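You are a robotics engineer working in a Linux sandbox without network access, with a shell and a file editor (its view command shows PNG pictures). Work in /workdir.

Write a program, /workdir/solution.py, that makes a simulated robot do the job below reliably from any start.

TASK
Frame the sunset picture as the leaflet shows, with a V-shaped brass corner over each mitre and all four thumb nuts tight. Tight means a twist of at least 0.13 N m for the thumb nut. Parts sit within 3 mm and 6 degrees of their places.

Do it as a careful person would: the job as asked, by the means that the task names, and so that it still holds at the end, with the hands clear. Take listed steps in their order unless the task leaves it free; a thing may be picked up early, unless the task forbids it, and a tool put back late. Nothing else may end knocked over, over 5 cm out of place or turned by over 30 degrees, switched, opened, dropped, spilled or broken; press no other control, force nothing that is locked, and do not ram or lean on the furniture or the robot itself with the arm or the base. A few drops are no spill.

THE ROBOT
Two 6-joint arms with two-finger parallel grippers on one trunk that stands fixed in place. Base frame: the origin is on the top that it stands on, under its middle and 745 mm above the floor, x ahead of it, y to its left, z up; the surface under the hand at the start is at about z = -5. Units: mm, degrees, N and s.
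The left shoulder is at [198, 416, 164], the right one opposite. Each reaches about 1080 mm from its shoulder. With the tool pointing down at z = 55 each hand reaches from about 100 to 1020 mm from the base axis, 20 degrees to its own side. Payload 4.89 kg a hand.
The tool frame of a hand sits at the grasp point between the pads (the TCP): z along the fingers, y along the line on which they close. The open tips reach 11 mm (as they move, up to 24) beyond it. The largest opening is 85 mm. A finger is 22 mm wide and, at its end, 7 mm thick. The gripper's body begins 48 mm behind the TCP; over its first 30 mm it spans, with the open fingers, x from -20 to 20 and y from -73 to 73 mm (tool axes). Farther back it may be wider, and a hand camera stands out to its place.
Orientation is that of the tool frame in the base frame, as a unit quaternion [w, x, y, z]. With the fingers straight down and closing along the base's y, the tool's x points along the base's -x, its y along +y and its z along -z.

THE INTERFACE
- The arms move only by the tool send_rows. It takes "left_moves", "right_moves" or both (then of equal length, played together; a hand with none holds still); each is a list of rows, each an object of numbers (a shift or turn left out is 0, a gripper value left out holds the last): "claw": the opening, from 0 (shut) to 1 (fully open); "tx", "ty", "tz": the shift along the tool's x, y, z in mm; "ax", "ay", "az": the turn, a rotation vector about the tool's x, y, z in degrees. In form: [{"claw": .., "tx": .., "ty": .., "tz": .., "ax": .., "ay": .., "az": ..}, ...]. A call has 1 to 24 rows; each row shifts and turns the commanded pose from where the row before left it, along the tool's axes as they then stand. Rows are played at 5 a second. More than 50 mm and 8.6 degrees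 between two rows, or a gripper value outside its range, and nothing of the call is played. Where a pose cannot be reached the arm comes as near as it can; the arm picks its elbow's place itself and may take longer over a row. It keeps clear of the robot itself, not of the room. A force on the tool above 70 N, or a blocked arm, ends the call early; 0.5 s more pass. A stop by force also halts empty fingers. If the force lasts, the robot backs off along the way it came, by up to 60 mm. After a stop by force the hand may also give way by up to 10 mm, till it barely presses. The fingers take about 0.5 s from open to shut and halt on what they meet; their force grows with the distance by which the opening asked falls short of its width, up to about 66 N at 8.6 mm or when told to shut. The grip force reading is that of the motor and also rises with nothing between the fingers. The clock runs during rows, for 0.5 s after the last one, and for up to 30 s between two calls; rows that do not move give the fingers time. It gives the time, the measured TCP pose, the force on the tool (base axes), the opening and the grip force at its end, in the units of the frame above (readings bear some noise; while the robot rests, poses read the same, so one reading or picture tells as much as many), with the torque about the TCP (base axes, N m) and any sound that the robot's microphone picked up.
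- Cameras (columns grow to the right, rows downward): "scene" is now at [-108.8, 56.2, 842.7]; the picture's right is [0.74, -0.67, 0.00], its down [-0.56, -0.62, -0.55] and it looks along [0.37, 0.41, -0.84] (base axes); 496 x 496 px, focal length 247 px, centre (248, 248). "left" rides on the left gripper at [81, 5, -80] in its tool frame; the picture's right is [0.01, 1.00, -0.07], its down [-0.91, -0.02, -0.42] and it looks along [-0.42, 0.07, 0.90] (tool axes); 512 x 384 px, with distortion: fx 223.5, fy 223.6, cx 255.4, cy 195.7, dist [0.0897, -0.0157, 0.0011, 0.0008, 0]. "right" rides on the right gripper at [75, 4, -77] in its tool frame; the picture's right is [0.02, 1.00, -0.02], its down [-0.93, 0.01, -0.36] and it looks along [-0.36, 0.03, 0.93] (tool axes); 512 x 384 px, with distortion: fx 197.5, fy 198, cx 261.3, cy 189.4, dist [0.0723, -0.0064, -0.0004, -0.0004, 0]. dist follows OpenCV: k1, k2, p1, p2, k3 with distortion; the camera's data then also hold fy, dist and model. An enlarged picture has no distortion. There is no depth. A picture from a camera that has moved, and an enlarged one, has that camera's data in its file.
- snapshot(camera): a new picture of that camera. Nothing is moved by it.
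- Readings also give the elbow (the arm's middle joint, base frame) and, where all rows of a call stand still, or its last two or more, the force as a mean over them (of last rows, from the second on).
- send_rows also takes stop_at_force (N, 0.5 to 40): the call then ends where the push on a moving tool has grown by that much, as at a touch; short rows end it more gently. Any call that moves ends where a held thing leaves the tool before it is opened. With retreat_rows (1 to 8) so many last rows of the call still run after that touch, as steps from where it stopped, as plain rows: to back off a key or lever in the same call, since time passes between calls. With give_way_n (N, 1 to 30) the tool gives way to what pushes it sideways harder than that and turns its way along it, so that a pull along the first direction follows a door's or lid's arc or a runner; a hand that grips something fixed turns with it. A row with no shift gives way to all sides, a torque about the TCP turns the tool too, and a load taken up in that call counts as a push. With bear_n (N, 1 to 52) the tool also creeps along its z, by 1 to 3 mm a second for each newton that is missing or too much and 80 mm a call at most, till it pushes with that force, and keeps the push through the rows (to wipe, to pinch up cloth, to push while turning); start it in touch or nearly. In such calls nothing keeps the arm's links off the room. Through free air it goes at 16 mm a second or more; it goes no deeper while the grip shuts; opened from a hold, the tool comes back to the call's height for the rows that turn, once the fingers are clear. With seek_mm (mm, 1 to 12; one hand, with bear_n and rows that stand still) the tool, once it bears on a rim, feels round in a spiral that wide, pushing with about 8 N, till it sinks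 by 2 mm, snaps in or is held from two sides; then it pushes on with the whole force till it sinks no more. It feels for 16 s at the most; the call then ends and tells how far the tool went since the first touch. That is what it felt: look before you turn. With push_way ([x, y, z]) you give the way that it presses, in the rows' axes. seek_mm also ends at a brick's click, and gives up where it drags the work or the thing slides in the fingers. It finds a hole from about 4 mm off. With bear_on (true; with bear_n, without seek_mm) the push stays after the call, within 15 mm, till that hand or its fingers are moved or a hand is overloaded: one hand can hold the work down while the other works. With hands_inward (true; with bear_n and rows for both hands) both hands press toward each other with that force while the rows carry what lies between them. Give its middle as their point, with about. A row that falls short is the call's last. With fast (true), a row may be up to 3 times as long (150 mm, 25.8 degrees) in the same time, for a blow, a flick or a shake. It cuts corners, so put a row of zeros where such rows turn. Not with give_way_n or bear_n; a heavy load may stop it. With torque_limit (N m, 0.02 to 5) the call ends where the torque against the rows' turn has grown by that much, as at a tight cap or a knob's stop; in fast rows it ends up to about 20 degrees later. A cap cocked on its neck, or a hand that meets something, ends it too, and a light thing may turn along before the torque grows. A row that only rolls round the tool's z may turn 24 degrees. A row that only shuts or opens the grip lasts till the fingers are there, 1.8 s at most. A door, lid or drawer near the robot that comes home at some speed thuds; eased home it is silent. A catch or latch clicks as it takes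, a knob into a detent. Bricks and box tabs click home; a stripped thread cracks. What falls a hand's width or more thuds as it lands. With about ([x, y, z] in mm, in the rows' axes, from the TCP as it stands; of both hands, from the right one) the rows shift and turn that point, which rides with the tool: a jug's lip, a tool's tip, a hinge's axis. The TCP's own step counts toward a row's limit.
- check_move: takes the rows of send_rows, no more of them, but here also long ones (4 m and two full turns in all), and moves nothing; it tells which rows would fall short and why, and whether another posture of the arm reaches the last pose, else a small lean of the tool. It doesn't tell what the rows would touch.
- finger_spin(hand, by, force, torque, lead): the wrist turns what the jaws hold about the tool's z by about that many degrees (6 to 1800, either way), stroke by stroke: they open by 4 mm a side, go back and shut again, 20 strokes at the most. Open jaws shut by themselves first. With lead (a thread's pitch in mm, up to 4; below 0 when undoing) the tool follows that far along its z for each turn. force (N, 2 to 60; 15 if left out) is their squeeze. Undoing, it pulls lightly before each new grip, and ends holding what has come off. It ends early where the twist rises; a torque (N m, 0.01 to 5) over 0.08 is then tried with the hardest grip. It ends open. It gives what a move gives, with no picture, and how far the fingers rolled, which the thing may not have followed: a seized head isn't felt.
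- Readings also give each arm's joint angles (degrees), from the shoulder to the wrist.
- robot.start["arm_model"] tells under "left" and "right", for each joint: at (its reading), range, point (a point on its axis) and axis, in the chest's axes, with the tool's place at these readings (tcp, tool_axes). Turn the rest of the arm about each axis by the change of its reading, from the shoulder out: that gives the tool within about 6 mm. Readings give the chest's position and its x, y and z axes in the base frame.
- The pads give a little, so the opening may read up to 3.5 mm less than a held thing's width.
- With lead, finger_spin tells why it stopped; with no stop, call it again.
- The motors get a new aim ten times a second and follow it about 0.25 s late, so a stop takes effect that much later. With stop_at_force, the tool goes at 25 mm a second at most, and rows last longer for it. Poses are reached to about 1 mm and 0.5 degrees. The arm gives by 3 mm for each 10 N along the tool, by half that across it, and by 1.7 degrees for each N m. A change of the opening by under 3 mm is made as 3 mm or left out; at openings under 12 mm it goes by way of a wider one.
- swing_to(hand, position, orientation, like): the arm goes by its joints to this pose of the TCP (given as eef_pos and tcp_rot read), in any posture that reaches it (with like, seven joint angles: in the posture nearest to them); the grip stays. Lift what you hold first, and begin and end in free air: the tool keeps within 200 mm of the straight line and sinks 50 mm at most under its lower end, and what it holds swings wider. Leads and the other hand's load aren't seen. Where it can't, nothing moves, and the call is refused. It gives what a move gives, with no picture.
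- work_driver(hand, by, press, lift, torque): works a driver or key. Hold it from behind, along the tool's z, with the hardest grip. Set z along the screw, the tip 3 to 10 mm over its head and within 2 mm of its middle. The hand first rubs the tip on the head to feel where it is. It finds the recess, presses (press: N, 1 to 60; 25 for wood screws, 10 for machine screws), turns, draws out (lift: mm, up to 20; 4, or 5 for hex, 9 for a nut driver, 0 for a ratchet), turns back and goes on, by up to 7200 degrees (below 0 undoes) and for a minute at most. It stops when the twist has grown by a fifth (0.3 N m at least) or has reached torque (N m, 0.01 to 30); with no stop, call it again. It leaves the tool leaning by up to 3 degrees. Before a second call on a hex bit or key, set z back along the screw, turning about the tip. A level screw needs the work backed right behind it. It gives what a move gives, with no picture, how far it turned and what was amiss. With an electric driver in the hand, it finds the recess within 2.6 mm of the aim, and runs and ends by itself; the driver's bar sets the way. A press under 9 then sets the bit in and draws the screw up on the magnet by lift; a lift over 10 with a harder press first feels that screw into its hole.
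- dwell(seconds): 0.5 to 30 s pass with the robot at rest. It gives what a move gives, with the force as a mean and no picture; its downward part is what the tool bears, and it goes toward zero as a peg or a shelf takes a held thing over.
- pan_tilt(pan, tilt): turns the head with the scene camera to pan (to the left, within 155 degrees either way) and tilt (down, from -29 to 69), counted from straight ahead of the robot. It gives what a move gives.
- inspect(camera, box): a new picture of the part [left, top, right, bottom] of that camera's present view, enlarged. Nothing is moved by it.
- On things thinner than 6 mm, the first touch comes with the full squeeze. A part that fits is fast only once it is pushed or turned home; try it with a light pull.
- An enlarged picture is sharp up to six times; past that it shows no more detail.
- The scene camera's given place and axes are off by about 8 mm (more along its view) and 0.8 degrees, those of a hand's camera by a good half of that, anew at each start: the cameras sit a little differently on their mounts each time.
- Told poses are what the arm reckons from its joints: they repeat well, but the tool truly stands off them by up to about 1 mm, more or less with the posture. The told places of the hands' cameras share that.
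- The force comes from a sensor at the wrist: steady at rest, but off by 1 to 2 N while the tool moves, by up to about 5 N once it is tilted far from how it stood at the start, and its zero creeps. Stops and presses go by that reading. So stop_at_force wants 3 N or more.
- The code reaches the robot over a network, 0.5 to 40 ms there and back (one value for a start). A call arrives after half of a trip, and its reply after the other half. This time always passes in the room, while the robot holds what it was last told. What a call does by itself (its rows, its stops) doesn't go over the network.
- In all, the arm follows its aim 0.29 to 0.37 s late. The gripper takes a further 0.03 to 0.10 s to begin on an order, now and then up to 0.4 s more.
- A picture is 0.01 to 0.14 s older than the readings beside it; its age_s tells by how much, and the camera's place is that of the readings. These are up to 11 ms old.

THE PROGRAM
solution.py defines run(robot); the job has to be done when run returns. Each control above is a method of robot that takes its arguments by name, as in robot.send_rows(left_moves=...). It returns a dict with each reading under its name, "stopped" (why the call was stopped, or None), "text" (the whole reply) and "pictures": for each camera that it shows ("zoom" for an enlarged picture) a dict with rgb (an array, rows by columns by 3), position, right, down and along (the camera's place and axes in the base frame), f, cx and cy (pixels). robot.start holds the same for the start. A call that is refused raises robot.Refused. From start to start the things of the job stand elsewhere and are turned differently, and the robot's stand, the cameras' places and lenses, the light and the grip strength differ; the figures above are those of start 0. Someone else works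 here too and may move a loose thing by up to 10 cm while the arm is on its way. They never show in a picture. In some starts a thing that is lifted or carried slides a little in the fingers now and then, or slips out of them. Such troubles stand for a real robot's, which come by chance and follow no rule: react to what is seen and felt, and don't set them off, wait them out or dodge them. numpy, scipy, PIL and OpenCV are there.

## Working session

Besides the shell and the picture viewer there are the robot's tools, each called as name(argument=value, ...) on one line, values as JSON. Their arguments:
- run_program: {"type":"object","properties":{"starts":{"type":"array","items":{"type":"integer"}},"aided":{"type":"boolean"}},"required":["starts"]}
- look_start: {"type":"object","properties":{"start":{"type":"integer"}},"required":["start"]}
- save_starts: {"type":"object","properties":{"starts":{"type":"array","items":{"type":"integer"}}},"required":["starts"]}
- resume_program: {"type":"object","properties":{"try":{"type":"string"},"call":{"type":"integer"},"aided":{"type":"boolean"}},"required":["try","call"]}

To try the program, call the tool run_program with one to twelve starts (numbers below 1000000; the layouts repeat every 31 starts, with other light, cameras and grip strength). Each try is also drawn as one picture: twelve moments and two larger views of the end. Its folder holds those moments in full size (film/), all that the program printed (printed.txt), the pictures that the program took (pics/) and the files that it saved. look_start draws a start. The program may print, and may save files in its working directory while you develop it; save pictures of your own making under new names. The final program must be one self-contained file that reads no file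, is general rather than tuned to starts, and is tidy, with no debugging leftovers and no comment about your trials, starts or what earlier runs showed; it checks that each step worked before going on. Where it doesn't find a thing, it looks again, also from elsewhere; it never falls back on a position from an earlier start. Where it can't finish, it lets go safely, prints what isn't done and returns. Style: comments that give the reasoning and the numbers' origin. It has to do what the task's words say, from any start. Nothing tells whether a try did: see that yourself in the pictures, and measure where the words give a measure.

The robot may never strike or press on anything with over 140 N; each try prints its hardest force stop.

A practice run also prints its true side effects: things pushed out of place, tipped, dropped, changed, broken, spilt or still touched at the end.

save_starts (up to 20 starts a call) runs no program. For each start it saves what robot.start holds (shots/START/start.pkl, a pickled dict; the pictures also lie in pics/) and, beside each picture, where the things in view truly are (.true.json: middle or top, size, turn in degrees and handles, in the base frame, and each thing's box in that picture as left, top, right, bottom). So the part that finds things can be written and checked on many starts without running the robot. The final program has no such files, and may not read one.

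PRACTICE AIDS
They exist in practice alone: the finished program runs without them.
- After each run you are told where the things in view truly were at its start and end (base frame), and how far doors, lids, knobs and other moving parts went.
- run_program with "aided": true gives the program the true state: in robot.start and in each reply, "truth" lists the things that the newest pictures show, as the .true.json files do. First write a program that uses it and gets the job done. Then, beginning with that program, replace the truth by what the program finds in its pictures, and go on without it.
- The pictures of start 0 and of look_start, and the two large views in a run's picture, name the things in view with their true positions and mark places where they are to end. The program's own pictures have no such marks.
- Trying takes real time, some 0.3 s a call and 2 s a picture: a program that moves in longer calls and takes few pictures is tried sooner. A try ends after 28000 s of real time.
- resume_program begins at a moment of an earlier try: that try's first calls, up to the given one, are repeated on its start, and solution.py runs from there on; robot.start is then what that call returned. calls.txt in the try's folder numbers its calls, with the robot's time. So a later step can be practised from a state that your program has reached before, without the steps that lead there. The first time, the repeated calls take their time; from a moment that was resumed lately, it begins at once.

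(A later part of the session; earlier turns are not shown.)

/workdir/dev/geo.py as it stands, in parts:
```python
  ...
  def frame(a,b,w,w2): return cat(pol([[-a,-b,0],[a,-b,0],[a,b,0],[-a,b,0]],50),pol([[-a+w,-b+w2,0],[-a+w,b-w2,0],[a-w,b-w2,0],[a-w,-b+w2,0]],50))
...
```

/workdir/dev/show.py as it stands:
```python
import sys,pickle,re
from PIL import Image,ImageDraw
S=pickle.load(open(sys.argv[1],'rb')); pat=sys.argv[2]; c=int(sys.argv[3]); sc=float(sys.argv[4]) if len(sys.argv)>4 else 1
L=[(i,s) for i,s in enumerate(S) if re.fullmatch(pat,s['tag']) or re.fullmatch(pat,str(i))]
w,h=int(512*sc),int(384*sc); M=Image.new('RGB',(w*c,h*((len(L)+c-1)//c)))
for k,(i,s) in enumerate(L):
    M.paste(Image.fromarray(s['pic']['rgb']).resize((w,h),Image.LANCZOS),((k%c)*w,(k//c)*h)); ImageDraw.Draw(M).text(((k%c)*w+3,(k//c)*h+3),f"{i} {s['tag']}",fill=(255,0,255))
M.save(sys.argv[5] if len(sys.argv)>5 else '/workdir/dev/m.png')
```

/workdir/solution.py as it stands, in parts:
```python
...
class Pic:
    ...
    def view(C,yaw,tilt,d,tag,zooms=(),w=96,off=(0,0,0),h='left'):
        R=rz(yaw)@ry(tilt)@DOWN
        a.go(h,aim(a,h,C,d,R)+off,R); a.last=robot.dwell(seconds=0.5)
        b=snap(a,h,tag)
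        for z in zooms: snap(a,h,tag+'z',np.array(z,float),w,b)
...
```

View /workdir/dev/m.png

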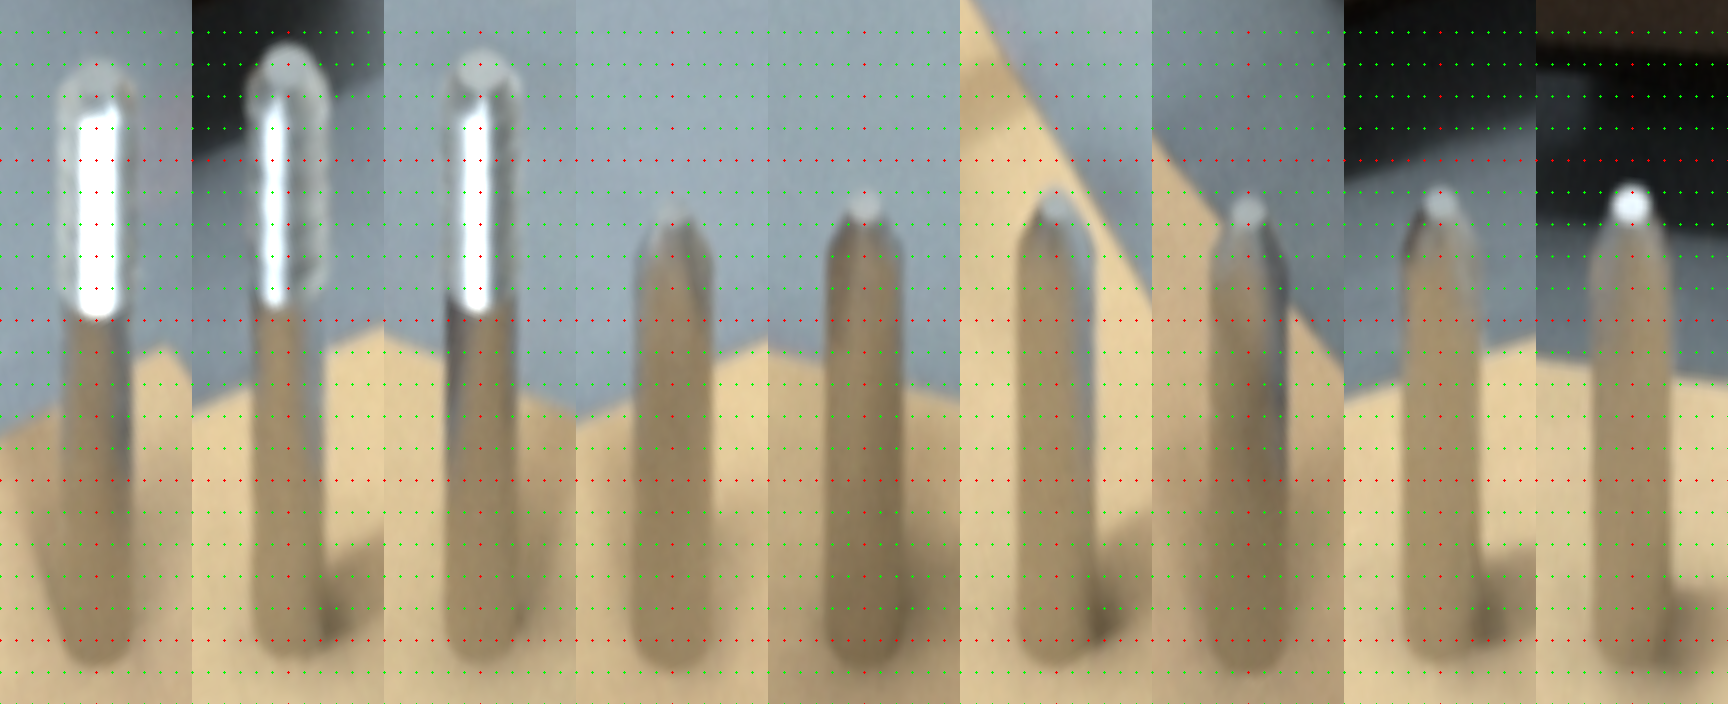

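```bash
cd /workdir
mkdir -p src; cat > src/a_head.py <<'E'
"""Frames the sunset picture as the leaflet shows it.

The leaflet's order: picture (face up), spacer, window mount and pane between the back panel's pins, the four rails
onto the pins, a brass corner over each mitre, a thumb nut on each stud.

Units are mm, degrees, N and N m. A pose is a 4 x 4 matrix in the base frame.
"""
import itertools

import cv2
import numpy as np
from scipy.ndimage import gaussian_filter1d, maximum_filter
from scipy.optimize import least_squares
from scipy.spatial.transform import Rotation


class Trouble(Exception):
    """A step did not work out; the text says how."""


# ---------------------------------------------------------------------------------------------------------------------
# Poses

def turn(axis, degrees):
    """The pose that turns about the x, y or z axis."""
    pose = np.eye(4)
    i, j = {'x': (1, 2), 'y': (2, 0), 'z': (0, 1)}[axis]
    c, s = np.cos(np.radians(degrees)), np.sin(np.radians(degrees))
    pose[i, i], pose[i, j], pose[j, i], pose[j, j] = c, -s, s, c
    return pose


def shift(x=0.0, y=0.0, z=0.0):
    pose = np.eye(4)
    pose[:3, 3] = x, y, z
    return pose


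def motion(six):
    """The pose of a shift (first three numbers) and a rotation vector in degrees (last three)."""
    pose = shift(*six[:3])
    pose[:3, :3] = cv2.Rodrigues(np.radians(np.asarray(six[3:], float)))[0]
    return pose


def six_of(pose):
    return np.r_[pose[:3, 3], np.degrees(Rotation.from_matrix(pose[:3, :3]).as_rotvec())]


def inverse(pose):
    back = np.eye(4)
    back[:3, :3] = pose[:3, :3].T
    back[:3, 3] = -back[:3, :3] @ pose[:3, 3]
    return back


def apply(pose, points):
    return np.asarray(points, float) @ pose[:3, :3].T + pose[:3, 3]


def yaw_of(pose):
    return np.degrees(np.arctan2(pose[1, 0], pose[0, 0]))


def tilt_of(pose):
    return np.degrees(np.arccos(min(1.0, abs(pose[2, 2]))))


def lying(x, y, z, yaw):
    return shift(x, y, z) @ turn('z', yaw)


def apart(a, b):
    """Distance and angle between two poses."""
    six = six_of(inverse(a) @ b)
    return np.linalg.norm(six[:3]), np.linalg.norm(six[3:])


def between(a, b, share):
    return a @ motion(share * six_of(inverse(a) @ b))


def unit(vector):
    return vector / np.maximum(np.linalg.norm(vector, axis=-1, keepdims=True), 1e-9)


def box_corners(low, high):
    return np.array(list(itertools.product(*zip(low, high))), float)


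DOWN = turn('y', 180)  # the tool pointing down, its camera on the -x side

E
cat > src/b_arm.py <<'E'

# ---------------------------------------------------------------------------------------------------------------------
# The arms

def tip_reach(opening):
    """How far the finger tips reach beyond the TCP: they swing on 57 mm links, from 11 mm (open) to 24 mm (shut)."""
    return np.sqrt(57.15 ** 2 - (opening / 2 - 4.9) ** 2) - 32.7


class Chain:
    """An arm's kinematics from robot.start['arm_model'], and its links as rows of spheres."""

    def __init__(self, model, chest):
        used = [i for i, axis in enumerate(model['axis']) if np.any(axis)]
        self.used = used
        self.at = np.array(model['at'])[used]
        self.range = np.array(model['range'])[used]
        self.points = apply(chest, model['point'])[used]
        self.axes = unit(np.array(model['axis'])[used] @ chest[:3, :3].T)
        u, _, vt = np.linalg.svd(np.array(model['tool_axes']).T)
        self.tool = shift(*model['tcp'])
        self.tool[:3, :3] = u @ vt
        self.tool = chest @ self.tool
        self.base = self.points[0]
        # The joint housings and tubes, with radii as the scene camera shows them.
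        base, shoulder, elbow, wrist1, wrist2, flange = self.points
        side = unit(shoulder - base)
        wrist3 = flange - 100 * self.tool[:3, 2]
        tubes = [(0, base - [0, 0, 100], base + [0, 0, 20], 66), (0, base, shoulder + 20 * side, 62),
                 (1, shoulder, elbow + 131 * side, 52), (2, elbow + 150 * side, elbow, 58), (2, elbow, wrist1, 42),
                 (3, wrist1 - 20 * side, wrist2, 42), (4, wrist2, wrist3, 42),
                 (5, wrist3 - 20 * self.tool[:3, 2], flange + 35 * self.tool[:3, 2], 42)]
        balls = [(link, a + share * (b - a), radius) for link, a, b, radius in tubes
                 for share in np.linspace(0, 1, 2 + int(np.linalg.norm(b - a) / radius))]
        # The knuckles (73 mm to either side) and the hand camera on its bracket.
        hand = [((0, y, z), 22) for y in (-50, -25, 0, 25, 50) for z in (-75, -50)]
        hand += [((x, y, z), 24) for x, z in ((55, -115), (84, -100)) for y in (-10, 15)]
        balls += [(5, apply(self.tool, point), radius) for point, radius in hand]
        self.link, self.centres, self.radii = (np.array(column) for column in zip(*balls))

    def links(self, joints):
        poses, pose = [], np.eye(4)
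        for point, axis, angle in zip(self.points, self.axes, np.radians(joints - self.at)):
            step = np.eye(4)
            step[:3, :3] = cv2.Rodrigues(axis * angle)[0]
            step[:3, 3] = point - step[:3, :3] @ point
            pose = pose @ step
            poses.append(pose)
        return np.array(poses)

    def forward(self, joints):
        return self.links(joints)[-1] @ self.tool

    def spheres(self, joints):
        poses = self.links(joints)[self.link]
        return np.einsum('nij,nj->ni', poses[:, :3, :3], self.centres) + poses[:, :3, 3]

    def follow(self, pose, joints):
        """The joint angles for a pose, by damped Newton steps from nearby ones; None where it is out of reach."""
        joints = np.array(joints, float)
        for _ in range(30):
            links = self.links(joints)
            tool = links[-1] @ self.tool
            error = np.r_[pose[:3, 3] - tool[:3, 3], 200 * cv2.Rodrigues(pose[:3, :3] @ tool[:3, :3].T)[0].ravel()]
            if np.linalg.norm(error) < 0.02:
                return joints
            axes = np.einsum('nij,nj->ni', links[:, :3, :3], self.axes)
            points = np.einsum('nij,nj->ni', links[:, :3, :3], self.points) + links[:, :3, 3]
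            jacobian = np.c_[np.cross(axes, tool[:3, 3] - points), 200 * axes].T
            step = np.degrees(np.linalg.solve(jacobian.T @ jacobian + 10 * np.eye(6), jacobian.T @ error))
            joints += step * min(1, 25 / np.abs(step).max())
        return None

    def solve(self, pose):
        """The joint angles for a pose with the elbow up and the wrist over the tool, or None."""
        joints = np.array([0, 0, 100, 100, 90, 0.0])
        wrist = pose[:3, 3] - 242 * pose[:3, 2] - self.base
        here = self.forward(joints)[:3, 3] - self.base
        swing = np.degrees(np.arctan2(wrist[1], wrist[0]) - np.arctan2(here[1], here[0]))
        joints[0] = (swing * self.axes[0, 2] + 180) % 360 - 180
        tool = self.forward(joints)
        way = np.sign(self.axes[5] @ self.tool[:3, 2])
        joints[5] = way * yaw_of(inverse(tool) @ pose)
        joints = self.follow(pose, joints)
        if joints is None:
            return None
        joints[5] = (joints[5] + 180) % 360 - 180
        return joints if self.slack(joints) > 0 else None

    def slack(self, joints):
        """Degrees to the nearest joint limit, less a margin; a stretched elbow and a flat wrist count as limits."""
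        limits = np.minimum(joints - self.range[:, 0], self.range[:, 1] - joints).min() - 4
        return min(limits, joints[2] - 25, 70 - abs(joints[4] - 90))


class Arm:
    """One arm: its last readings, the pose last commanded (rows count from that one) and what it holds."""

    def __init__(self, cell, name):
        start = cell.robot.start
        chest = shift(*start['chest position'])
        chest[:3, :3] = np.array(start['chest axes']).T
        self.cell, self.name = cell, name
        self.chain = Chain(start['arm_model'][name], chest)
        self.aim = self.pose
        self.load = np.zeros((0, 3))  # points on what the hand holds, in the tool frame
        self.mounts = []  # the camera's told pose on the tool, once for each picture
        self.camera_error = np.zeros(6)
        self.calibrated = False
        self.drop = 0.0  # how much lower the finger tips are than the camera's measure of heights says
        self.note_mount(start['pictures'][name])

    def reading(self, what):
        return self.cell.readings[f'{self.name}_{what}']

    @property
    def pose(self):
        w, x, y, z = self.reading('tcp_rot')
        pose = shift(*self.reading('eef_pos'))
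        pose[:3, :3] = Rotation.from_quat([x, y, z, w]).as_matrix()
        return pose

    @property
    def joints(self):
        return np.array(self.reading('joint angles'))[self.chain.used]

    @property
    def force(self):
        return np.array(self.reading('force'))

    @property
    def torque(self):
        return np.array(self.reading('wrist_torque'))

    @property
    def opening(self):
        return self.reading('opening')

    def note_mount(self, data):
        self.mounts.append(inverse(self.pose) @ told_pose(data))

    @property
    def mount(self):
        """The told pose of the camera on the tool. The mean evens out the rounding of the tool's quaternion."""
        first = self.mounts[0]
        return first @ motion(np.median([six_of(inverse(first) @ mount) for mount in self.mounts], axis=0))

    def rows(self, poses):
        """Rows from the commanded pose through these poses; a step that is too long for a row is split."""
        rows, here = [], self.aim
        for pose in poses:
            distance, angle = apart(here, pose)
            count, first = int(max(distance / 49, angle / 8.5)) + 1, here
            for i in range(1, count + 1):
                there = between(first, pose, i / count)
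                rows.append(dict(zip(('tx', 'ty', 'tz', 'ax', 'ay', 'az'), six_of(inverse(here) @ there).tolist())))
                here = there
        return rows

    def play(self, poses, opening=None, **options):
        """Moves through the poses, one row each. Returns why the move was stopped, or None."""
        rows = self.rows(poses)
        if opening is not None:
            rows[0]['claw'] = float(np.clip(opening / 85, 0, 1))
        for i in range(0, len(rows), 24):
            reply = self.cell.call('send_rows', **{f'{self.name}_moves': rows[i:i + 24]}, **options)
            if reply['stopped']:
                self.aim = self.pose
                return reply['stopped']
        self.aim = self.pose if 'bear_n' in options else poses[-1]
        return None

    def line(self, goal, step=30.0, **options):
        """Moves straight to the goal in rows of this many mm."""
        distance, angle = apart(self.aim, goal)
        count = int(max(distance / step, angle / min(8, step))) + 1
        return self.play([between(self.aim, goal, (i + 1) / count) for i in range(count)], **options)

    def rise(self, height, step=20.0, **options):
        return self.line(shift(z=height) @ self.aim, step, **options)

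    def rest(self, rows=2, **options):
        """Stands still; the force read after that is a mean, and steady."""
        return self.play([self.aim] * rows, **options)

    def grip(self, opening):
        self.play([self.aim], opening=opening)

E
cat > src/c_camera.py <<'E'

# ---------------------------------------------------------------------------------------------------------------------
# Pictures

def told_pose(data):
    u, _, vt = np.linalg.svd(np.array([data['right'], data['down'], data['along']], float).T)
    pose = shift(*data['position'])
    pose[:3, :3] = u @ vt
    return pose


class Picture:
    """A picture with its camera. `hidden` lists convex bodies (corner points, base frame) that stand in the way."""

    def __init__(self, data, error=np.zeros(6), hidden=()):
        self.rgb = np.asarray(data['rgb'], np.float32)
        self.told = told_pose(data)
        self.pose = self.told @ motion(error)
        self.focal = np.array([data['f'], data.get('fy', data['f'])])
        self.centre = np.array([data['cx'], data['cy']]) - 0.5  # the told centre counts from the pixels' corners
        self.distortion = np.array(data.get('dist', np.zeros(5)), float)
        self.size = np.array(self.rgb.shape[1::-1])
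        self.hidden = list(hidden)

    @property
    def place(self):
        return self.pose[:3, 3]

    def project(self, points, pose=None):
        """Pixel places and depths of points. What lies behind or far beside the camera lands outside the picture."""
        local = apply(inverse(self.pose if pose is None else pose), points)
        depth = local[..., 2]
        x, y = local[..., 0] / np.maximum(depth, 1e-3), local[..., 1] / np.maximum(depth, 1e-3)
        r2 = np.minimum(x * x + y * y, 3.0)  # the lens formula folds back far outside the picture
        k1, k2, p1, p2, k3 = self.distortion
        gain = 1 + r2 * (k1 + r2 * (k2 + r2 * k3))
        xy = np.stack([x * gain + 2 * p1 * np.clip(x * y, -3, 3) + p2 * (r2 + 2 * np.minimum(x * x, 3)),
                       y * gain + 2 * p2 * np.clip(x * y, -3, 3) + p1 * (r2 + 2 * np.minimum(y * y, 3))], -1)
        return np.clip(xy * self.focal + self.centre, -2e4, 2e4), depth

    def colours(self, pixels, image=None):
        pixels = pixels.astype(np.float32)
        return cv2.remap(self.rgb if image is None else image, pixels[..., 0], pixels[..., 1], cv2.INTER_LINEAR,
                         borderMode=cv2.BORDER_REPLICATE)

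    def open_view(self, more=(), margin=3):
        """A mask of the pixels that no known body covers."""
        mask = np.ones(self.rgb.shape[:2], np.uint8)
        for body in [*self.hidden, *more]:
            pairs = np.array(list(itertools.combinations(body, 2)))
            points = (pairs[:, :1] + np.linspace(0, 1, 7)[:, None] * (pairs[:, 1:] - pairs[:, :1])).reshape(-1, 3)
            pixels, depth = self.project(points)
            if (depth > 5).sum() > 2:
                cv2.fillConvexPoly(mask, cv2.convexHull(np.round(pixels[depth > 5]).astype(np.int32)), 0)
        return cv2.erode(mask, np.ones((2 * margin + 1,) * 2, np.uint8), borderValue=0)


def gripper_bodies(tool, opening):
    """The fingers and their links as boxes, a little larger than they show in the hand's own pictures."""
    half, tip = opening / 2, tip_reach(opening)
    bodies = [box_corners((-40, -45, -140), (40, 45, -62))]
    for side in (-1, 1):
        bodies.append(box_corners((-12.5, side * (half - 1), tip - 42), (12.5, side * (half + 15), tip + 1)))
        bodies.append(np.r_[box_corners((-21, side * (half - 1), tip - 52), (21, side * (half + 34), tip - 32)),
                            box_corners((-21, side * 5, -80), (21, side * 76, -62))])
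    return [apply(tool, body) for body in bodies]


# ---------------------------------------------------------------------------------------------------------------------
# Fitting a part's outline to the edges in pictures

class Outline:
    """Points on a part's edges, in its own frame, each with the edge's direction and the way out of the face."""

    def __init__(self, points=(), along=(), outward=()):
        self.points, self.along, self.outward = (np.reshape(a, (-1, 3)).astype(float) for a in (points, along, outward))

    def __add__(self, other):
        return Outline(np.r_[self.points, other.points], np.r_[self.along, other.along],
                       np.r_[self.outward, other.outward])

    def __getitem__(self, which):
        return Outline(self.points[which], self.along[which], self.outward[which])

    def moved(self, pose):
        return Outline(apply(pose, self.points), self.along @ pose[:3, :3].T, self.outward @ pose[:3, :3].T)

    def scaled(self, scale):
        return Outline(self.points * scale, self.along, self.outward)


def polygon(corners, z=0.0, spacing=3.0):
    """The outline of a face that lies to the left of the way round these corners; they are left out themselves."""
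    outline = Outline()
    for a, b in zip(corners, [*corners[1:], corners[0]]):
        a, b = np.r_[a, z], np.r_[b, z]
        length, along = np.linalg.norm(b - a), unit(b - a)
        steps = np.linspace(2, length - 2, max(6, int(length / spacing)))[:, None]
        outline += Outline(a + steps * along, [along] * len(steps), [[along[1], -along[0], 0]] * len(steps))
    return outline


def rectangle(a, b):
    return [(-a, -b), (a, -b), (a, b), (-a, b)]


def circle(x, y, z, radius, hole=False, count=16):
    angles = np.arange(count) * 2 * np.pi / count
    radial = np.c_[np.cos(angles), np.sin(angles), np.zeros(count)]
    return Outline([x, y, z] + radius * radial, np.cross([0, 0, 1], radial), -radial if hole else radial)


def find_edges(picture, outline, reach, mask):
    """Looks across the outline, `reach` mm to either side, for the first clear change from the face's own colour.

    Returns which points are in view, which of them found an edge, the edges' pixel places and their normals."""
    pixels, depth = picture.project(outline.points)
    along = unit(picture.project(outline.points + 0.3 * outline.along)[0] - pixels)
    normal = along[:, ::-1] * [1, -1]
    normal *= np.sign(np.sum(normal * (picture.project(outline.points + 0.3 * outline.outward)[0] - pixels), 1))[:, None]
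    span = np.clip(reach * picture.focal[0] / np.maximum(depth, 20), 2, 40)
    seen = depth > 20
    for side in (-1, 0, 1):
        at = np.clip(np.round(pixels + side * (np.minimum(span, 6) + 1)[:, None] * normal), 0, picture.size - 1).astype(int)
        seen &= mask[at[:, 1], at[:, 0]] > 0
    found = np.zeros(len(pixels), bool)
    if not seen.any():
        return seen, found, pixels, normal
    widest = np.ceil(span[seen].max()) + 3
    steps = np.arange(-widest, widest + 0.1, 0.5)
    limit = span[seen, None]
    across = pixels[seen, None] + np.clip(steps, -limit - 3, limit + 3)[..., None] * normal[seen, None]
    profile = sum(picture.colours(across + k * along[seen, None]) for k in (-1.5, -0.5, 0.5, 1.5)) / 4
    profile = gaussian_filter1d(profile, 1.5, axis=1)
    slope = 2 * np.linalg.norm(np.gradient(profile, axis=1), axis=2)
    # A peak of the slope counts for less the more the colour has already changed 3 pixels before it.
    strayed = np.maximum.accumulate(np.linalg.norm(profile - profile[:, :1], axis=2), axis=1)
    strayed = np.pad(strayed, ((0, 0), (6, 0)))[:, :-6]
    score = slope * np.exp(-strayed / 25) * (slope == maximum_filter(slope, (1, 3))) * (np.abs(steps) <= limit)
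    best, each = np.clip(score.argmax(1), 1, len(steps) - 2), np.arange(len(score))
    before, peak, after = (slope[each, best + k] for k in (-1, 0, 1))
    fraction = np.clip(0.5 * (before - after) / np.minimum(before - 2 * peak + after, -1e-6), -1, 1)
    found[seen] = score[each, best] > 2.5  # grey levels a pixel; the grain stays below that
    pixels[seen] += (steps[best] + 0.5 * fraction)[:, None] * normal[seen]
    return seen, found, pixels, normal


def fit_edges(pictures, outline_at, start, spread, reaches, camera_at=None, hidden=()):
    """Finds the numbers for which outline_at(numbers) lies on the pictures' edges.

    `spread` says how far each number is expected to be from `start`. The search narrows through `reaches` (mm).
    Returns the numbers, the share of the points in view that lie on an edge, and how many are in view."""
    start, spread = np.array(start, float), np.array(spread, float)
    numbers, masks = start.copy(), [picture.open_view(hidden) for picture in pictures]

    def misses(numbers):
        points, result = outline_at(numbers).points, []
        for picture, (_, found, pixels, normal) in zip(pictures, edges):
            at, depth = picture.project(points[found], camera_at and camera_at(picture, numbers))
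            result.append(np.sum((at - pixels[found]) * normal[found], 1) * depth / picture.focal[0])
        return np.concatenate(result)

    for reach in reaches:
        if camera_at:
            for picture in pictures:
                picture.pose = camera_at(picture, numbers)
        edges = [find_edges(picture, outline_at(numbers), reach, mask) for picture, mask in zip(pictures, masks)]
        noise = reach / 5

        def residuals(numbers):
            miss = misses(numbers) / noise
            return np.r_[np.sign(miss) * np.sqrt(np.log1p(miss * miss)), (numbers - start) / spread]

        numbers = least_squares(residuals, numbers, x_scale=spread, max_nfev=12).x
    in_view = sum(int(seen.sum()) for seen, *_ in edges)
    return numbers, np.sum(np.abs(misses(numbers)) < 0.7) / max(in_view, 1), in_view

E
cat > dev/probe1.py <<'E'

class Cell:
    def __init__(s,robot):
        s.robot=robot; s.readings=dict(robot.start); s.left=Arm(s,'left'); s.right=Arm(s,'right')
    def call(s,name,**kw):
        r=getattr(s.robot,name)(**kw); s.readings.update(r); return r
import pickle
SHOTS=[]
def snap(c,arm,tag,box=None):
    r=c.call('snapshot',camera=arm.name) if box is None else c.call('inspect',camera=arm.name,box=box)
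    SHOTS.append(dict(tag=tag,pic=r['pictures'][arm.name if box is None else 'zoom'],pose=arm.pose,opening=arm.opening,zoom=box is not None))
def run(robot):
    np.set_printoptions(suppress=True,precision=2,linewidth=150)
    c=Cell(robot); a=c.left
    rng=np.random.default_rng(0)
    for mode in ('plain','dither','dither2','slow'):
        E=[]
        for i in range(8):
            T=lying(340+rng.uniform(-80,80),141+rng.uniform(-100,100),120,rng.uniform(-60,60))@DOWN
            a.line(T,40); a.rest()
            if mode=='dither': a.play([T@motion(k*np.array([1,1,.5,0,0,.4])) for k in (2,2,-1.6,-1.6,1.2,1.2,-.8,-.8,.4,.4,0,0)])
            if mode=='dither2': a.play([T@motion(k*np.array([1,1,.5,0,0,.4])) for k in (3,-3,2.5,-2.5,2,-2,1.5,-1.5,1,-1,0,0)])
            if mode=='slow': a.play([T@motion(k*np.array([1,1,0,0,0,.4])) for k in (3,2.5,2,1.5,1,.5,0,0)])
            e=six_of(inverse(T)@a.pose)
            a.line(shift(z=-20)@T,2); e2=six_of(inverse(a.aim)@a.pose)
            E.append(np.r_[e,e2])
        E=np.array(E); print(mode,'mean',E.mean(0),'\n   rms',np.sqrt((E**2).mean(0)))
        q=a.chain.solve(a.pose); print(q,a.joints)
    a.line(lying(380,0,200,0)@DOWN,40)
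    a.line(lying(330,0,230,0)@turn('y',50)@DOWN,40); a.rest(); snap(c,a,'pole')
    a.line(lying(380,0,200,0)@DOWN,40)
    a.line(lying(300,130,260,-100)@turn('y',-25)@DOWN,40); a.rest(); snap(c,a,'pole')
    a.line(lying(380,100,300,0)@DOWN,40)
    # pick the pane off-centre and look along it
    T=lying(371,548,0,-5)@shift(-50,0,0)@DOWN
    a.line(lying(450,400,300,0)@DOWN,40)
    a.line(shift(z=260)@T,40,opening=30); a.line(shift(z=167+24-18)@T,15); a.rest(); snap(c,a,'pane'); a.grip(0); print(a.opening,a.force,a.torque); snap(c,a,'pane')
    a.rise(80,8); a.rest(); print(a.opening,a.force,a.torque); snap(c,a,'pane')
    a.line(lying(450,400,300,0)@DOWN,30)
    a.line(lying(330,141,230,0)@DOWN,30); a.rest(); snap(c,a,'pane'); snap(c,a,'pane',[190,40,320,138]); snap(c,a,'pane',[190,100,320,198])
    pickle.dump(SHOTS,open('shots.pkl','wb'))
E
cat src/a_head.py src/b_arm.py src/c_camera.py dev/probe1.py > solution.py
```

```text
(no output)
```

run_program(starts=[27], aided=true)

```text
start 27: the program ran to its end; ended at 294 s after 145 calls; force stops 0; side effects: fr pane is still touched; picture: runs/010_start27/film.png
truly, at the start (base frame, mm): frame back panel middle [340.0, 141.0, 24.0], turned -92.0 degrees; sunset picture middle [375.0, 596.0, 86.0], turned -5.0 degrees; black spacer middle [305.0, 403.0, 13.0], turned -93.0 degrees; cream window mount middle [495.0, 402.0, 12.0], turned -90.0 degrees; clear pane middle [371.0, 548.0, 86.0], turned -5.0 degrees; long frame rail middle [339.0, -29.0, 10.0], turned -6.0 degrees; short frame rail middle [307.0, -150.0, 10.0], turned -10.0 degrees; long frame rail middle [329.0, -95.0, 10.0], turned -7.0 degrees; short frame rail middle [47.0, -178.0, 10.0], turned 61.0 degrees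; brass corner middle [198.0, -243.0, 12.0], turned 79.0 degrees; brass corner middle [275.0, -250.0, 12.0], turned 96.0 degrees; brass corner middle [357.0, -249.0, 12.0], turned 92.0 degrees; brass corner middle [439.0, -255.0, 12.0], turned -83.0 degrees; thumb nut middle [165.0, -2.0, 5.0], turned 77.0 degrees; thumb nut middle [509.0, -19.0, 5.0], turned -178.0 degrees; thumb nut middle [493.0, -53.0, 5.0], turned 61.0 degrees
truly, at the end (base frame, mm): frame back panel middle [340.0, 141.0, 24.0], turned -92.0 degrees; sunset picture middle [375.0, 596.0, 86.0], turned -5.0 degrees; black spacer middle [305.0, 403.0, 13.0], turned -93.0 degrees; cream window mount middle [495.0, 402.0, 12.0], turned -90.0 degrees; clear pane middle [379.0, 141.0, 142.0], turned 0.0 degrees; long frame rail middle [339.0, -29.0, 10.0], turned -6.0 degrees; short frame rail middle [307.0, -150.0, 10.0], turned -10.0 degrees; long frame rail middle [329.0, -95.0, 10.0], turned -7.0 degrees; short frame rail middle [47.0, -178.0, 10.0], turned 61.0 degrees; brass corner middle [198.0, -243.0, 12.0], turned 79.0 degrees; brass corner middle [275.0, -250.0, 12.0], turned 96.0 degrees; brass corner middle [357.0, -249.0, 12.0], turned 92.0 degrees; brass corner middle [439.0, -255.0, 12.0], turned -83.0 degrees; thumb nut middle [165.0, -2.0, 5.0], turned 77.0 degrees; thumb nut middle [509.0, -19.0, 5.0], turned -178.0 degrees; thumb nut middle [493.0, -53.0, 5.0], turned 61.0 degrees
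plain mean [ 0.29  0.01  0.24 -0.07  0.04 -0.05  0.25  0.09  0.04 -0.07  0.07 -0.03] 
   rms [0.38 0.15 0.38 0.19 0.13 0.14 0.33 0.26 0.29 0.21 0.14 0.11]
[ 24.21 -15.81 141.72 125.62  90.22  41.93] [ 24.2 -15.8 141.7 125.6  90.1  41.9]
dither mean [ 0.85  0.14 -0.62 -0.15  0.07  0.01  0.77  0.13 -0.91 -0.17  0.07  0.01] 
   rms [0.96 0.44 0.78 0.21 0.11 0.17 0.83 0.44 0.98 0.22 0.11 0.17]
[ 28.07   6.94 121.31 128.09  90.02  43.  ] [ 28.    6.9 121.3 128.1  90.   43. ]
dither2 mean [ 0.86 -0.42 -1.88  0.03  0.    0.02  0.95 -0.3  -1.97  0.03  0.01  0.02] 
   rms [0.93 0.92 1.89 0.12 0.15 0.08 1.   0.86 2.   0.11 0.14 0.08]
[ 26.08 -15.35 141.23 125.76  90.23  77.26] [ 26.1 -15.4 141.2 125.8  90.2  77.3]
slow mean [ 1.35  0.14 -2.97  0.   -0.01  0.11  1.22  0.02 -3.39 -0.    0.01  0.12] 
   rms [1.43 0.77 3.   0.12 0.2  0.19 1.3  0.73 3.41 0.12 0.18 0.18]
[  8.06  -6.86 134.73 127.94  89.9   62.98] [  8.   -6.9 134.7 127.9  89.9  63. ]
3.3 [0.4 0.2 1.1] [-0.06  0.18 -0.02]
3.3 [ 0.6  0.  -1.8] [ 0.    0.18 -0.04]
```

```bash
cd /workdir/dev; python3 show.py ../runs/010_start27/shots.pkl 'pole|pane' 4 0.9
```

```text
(no output)
```

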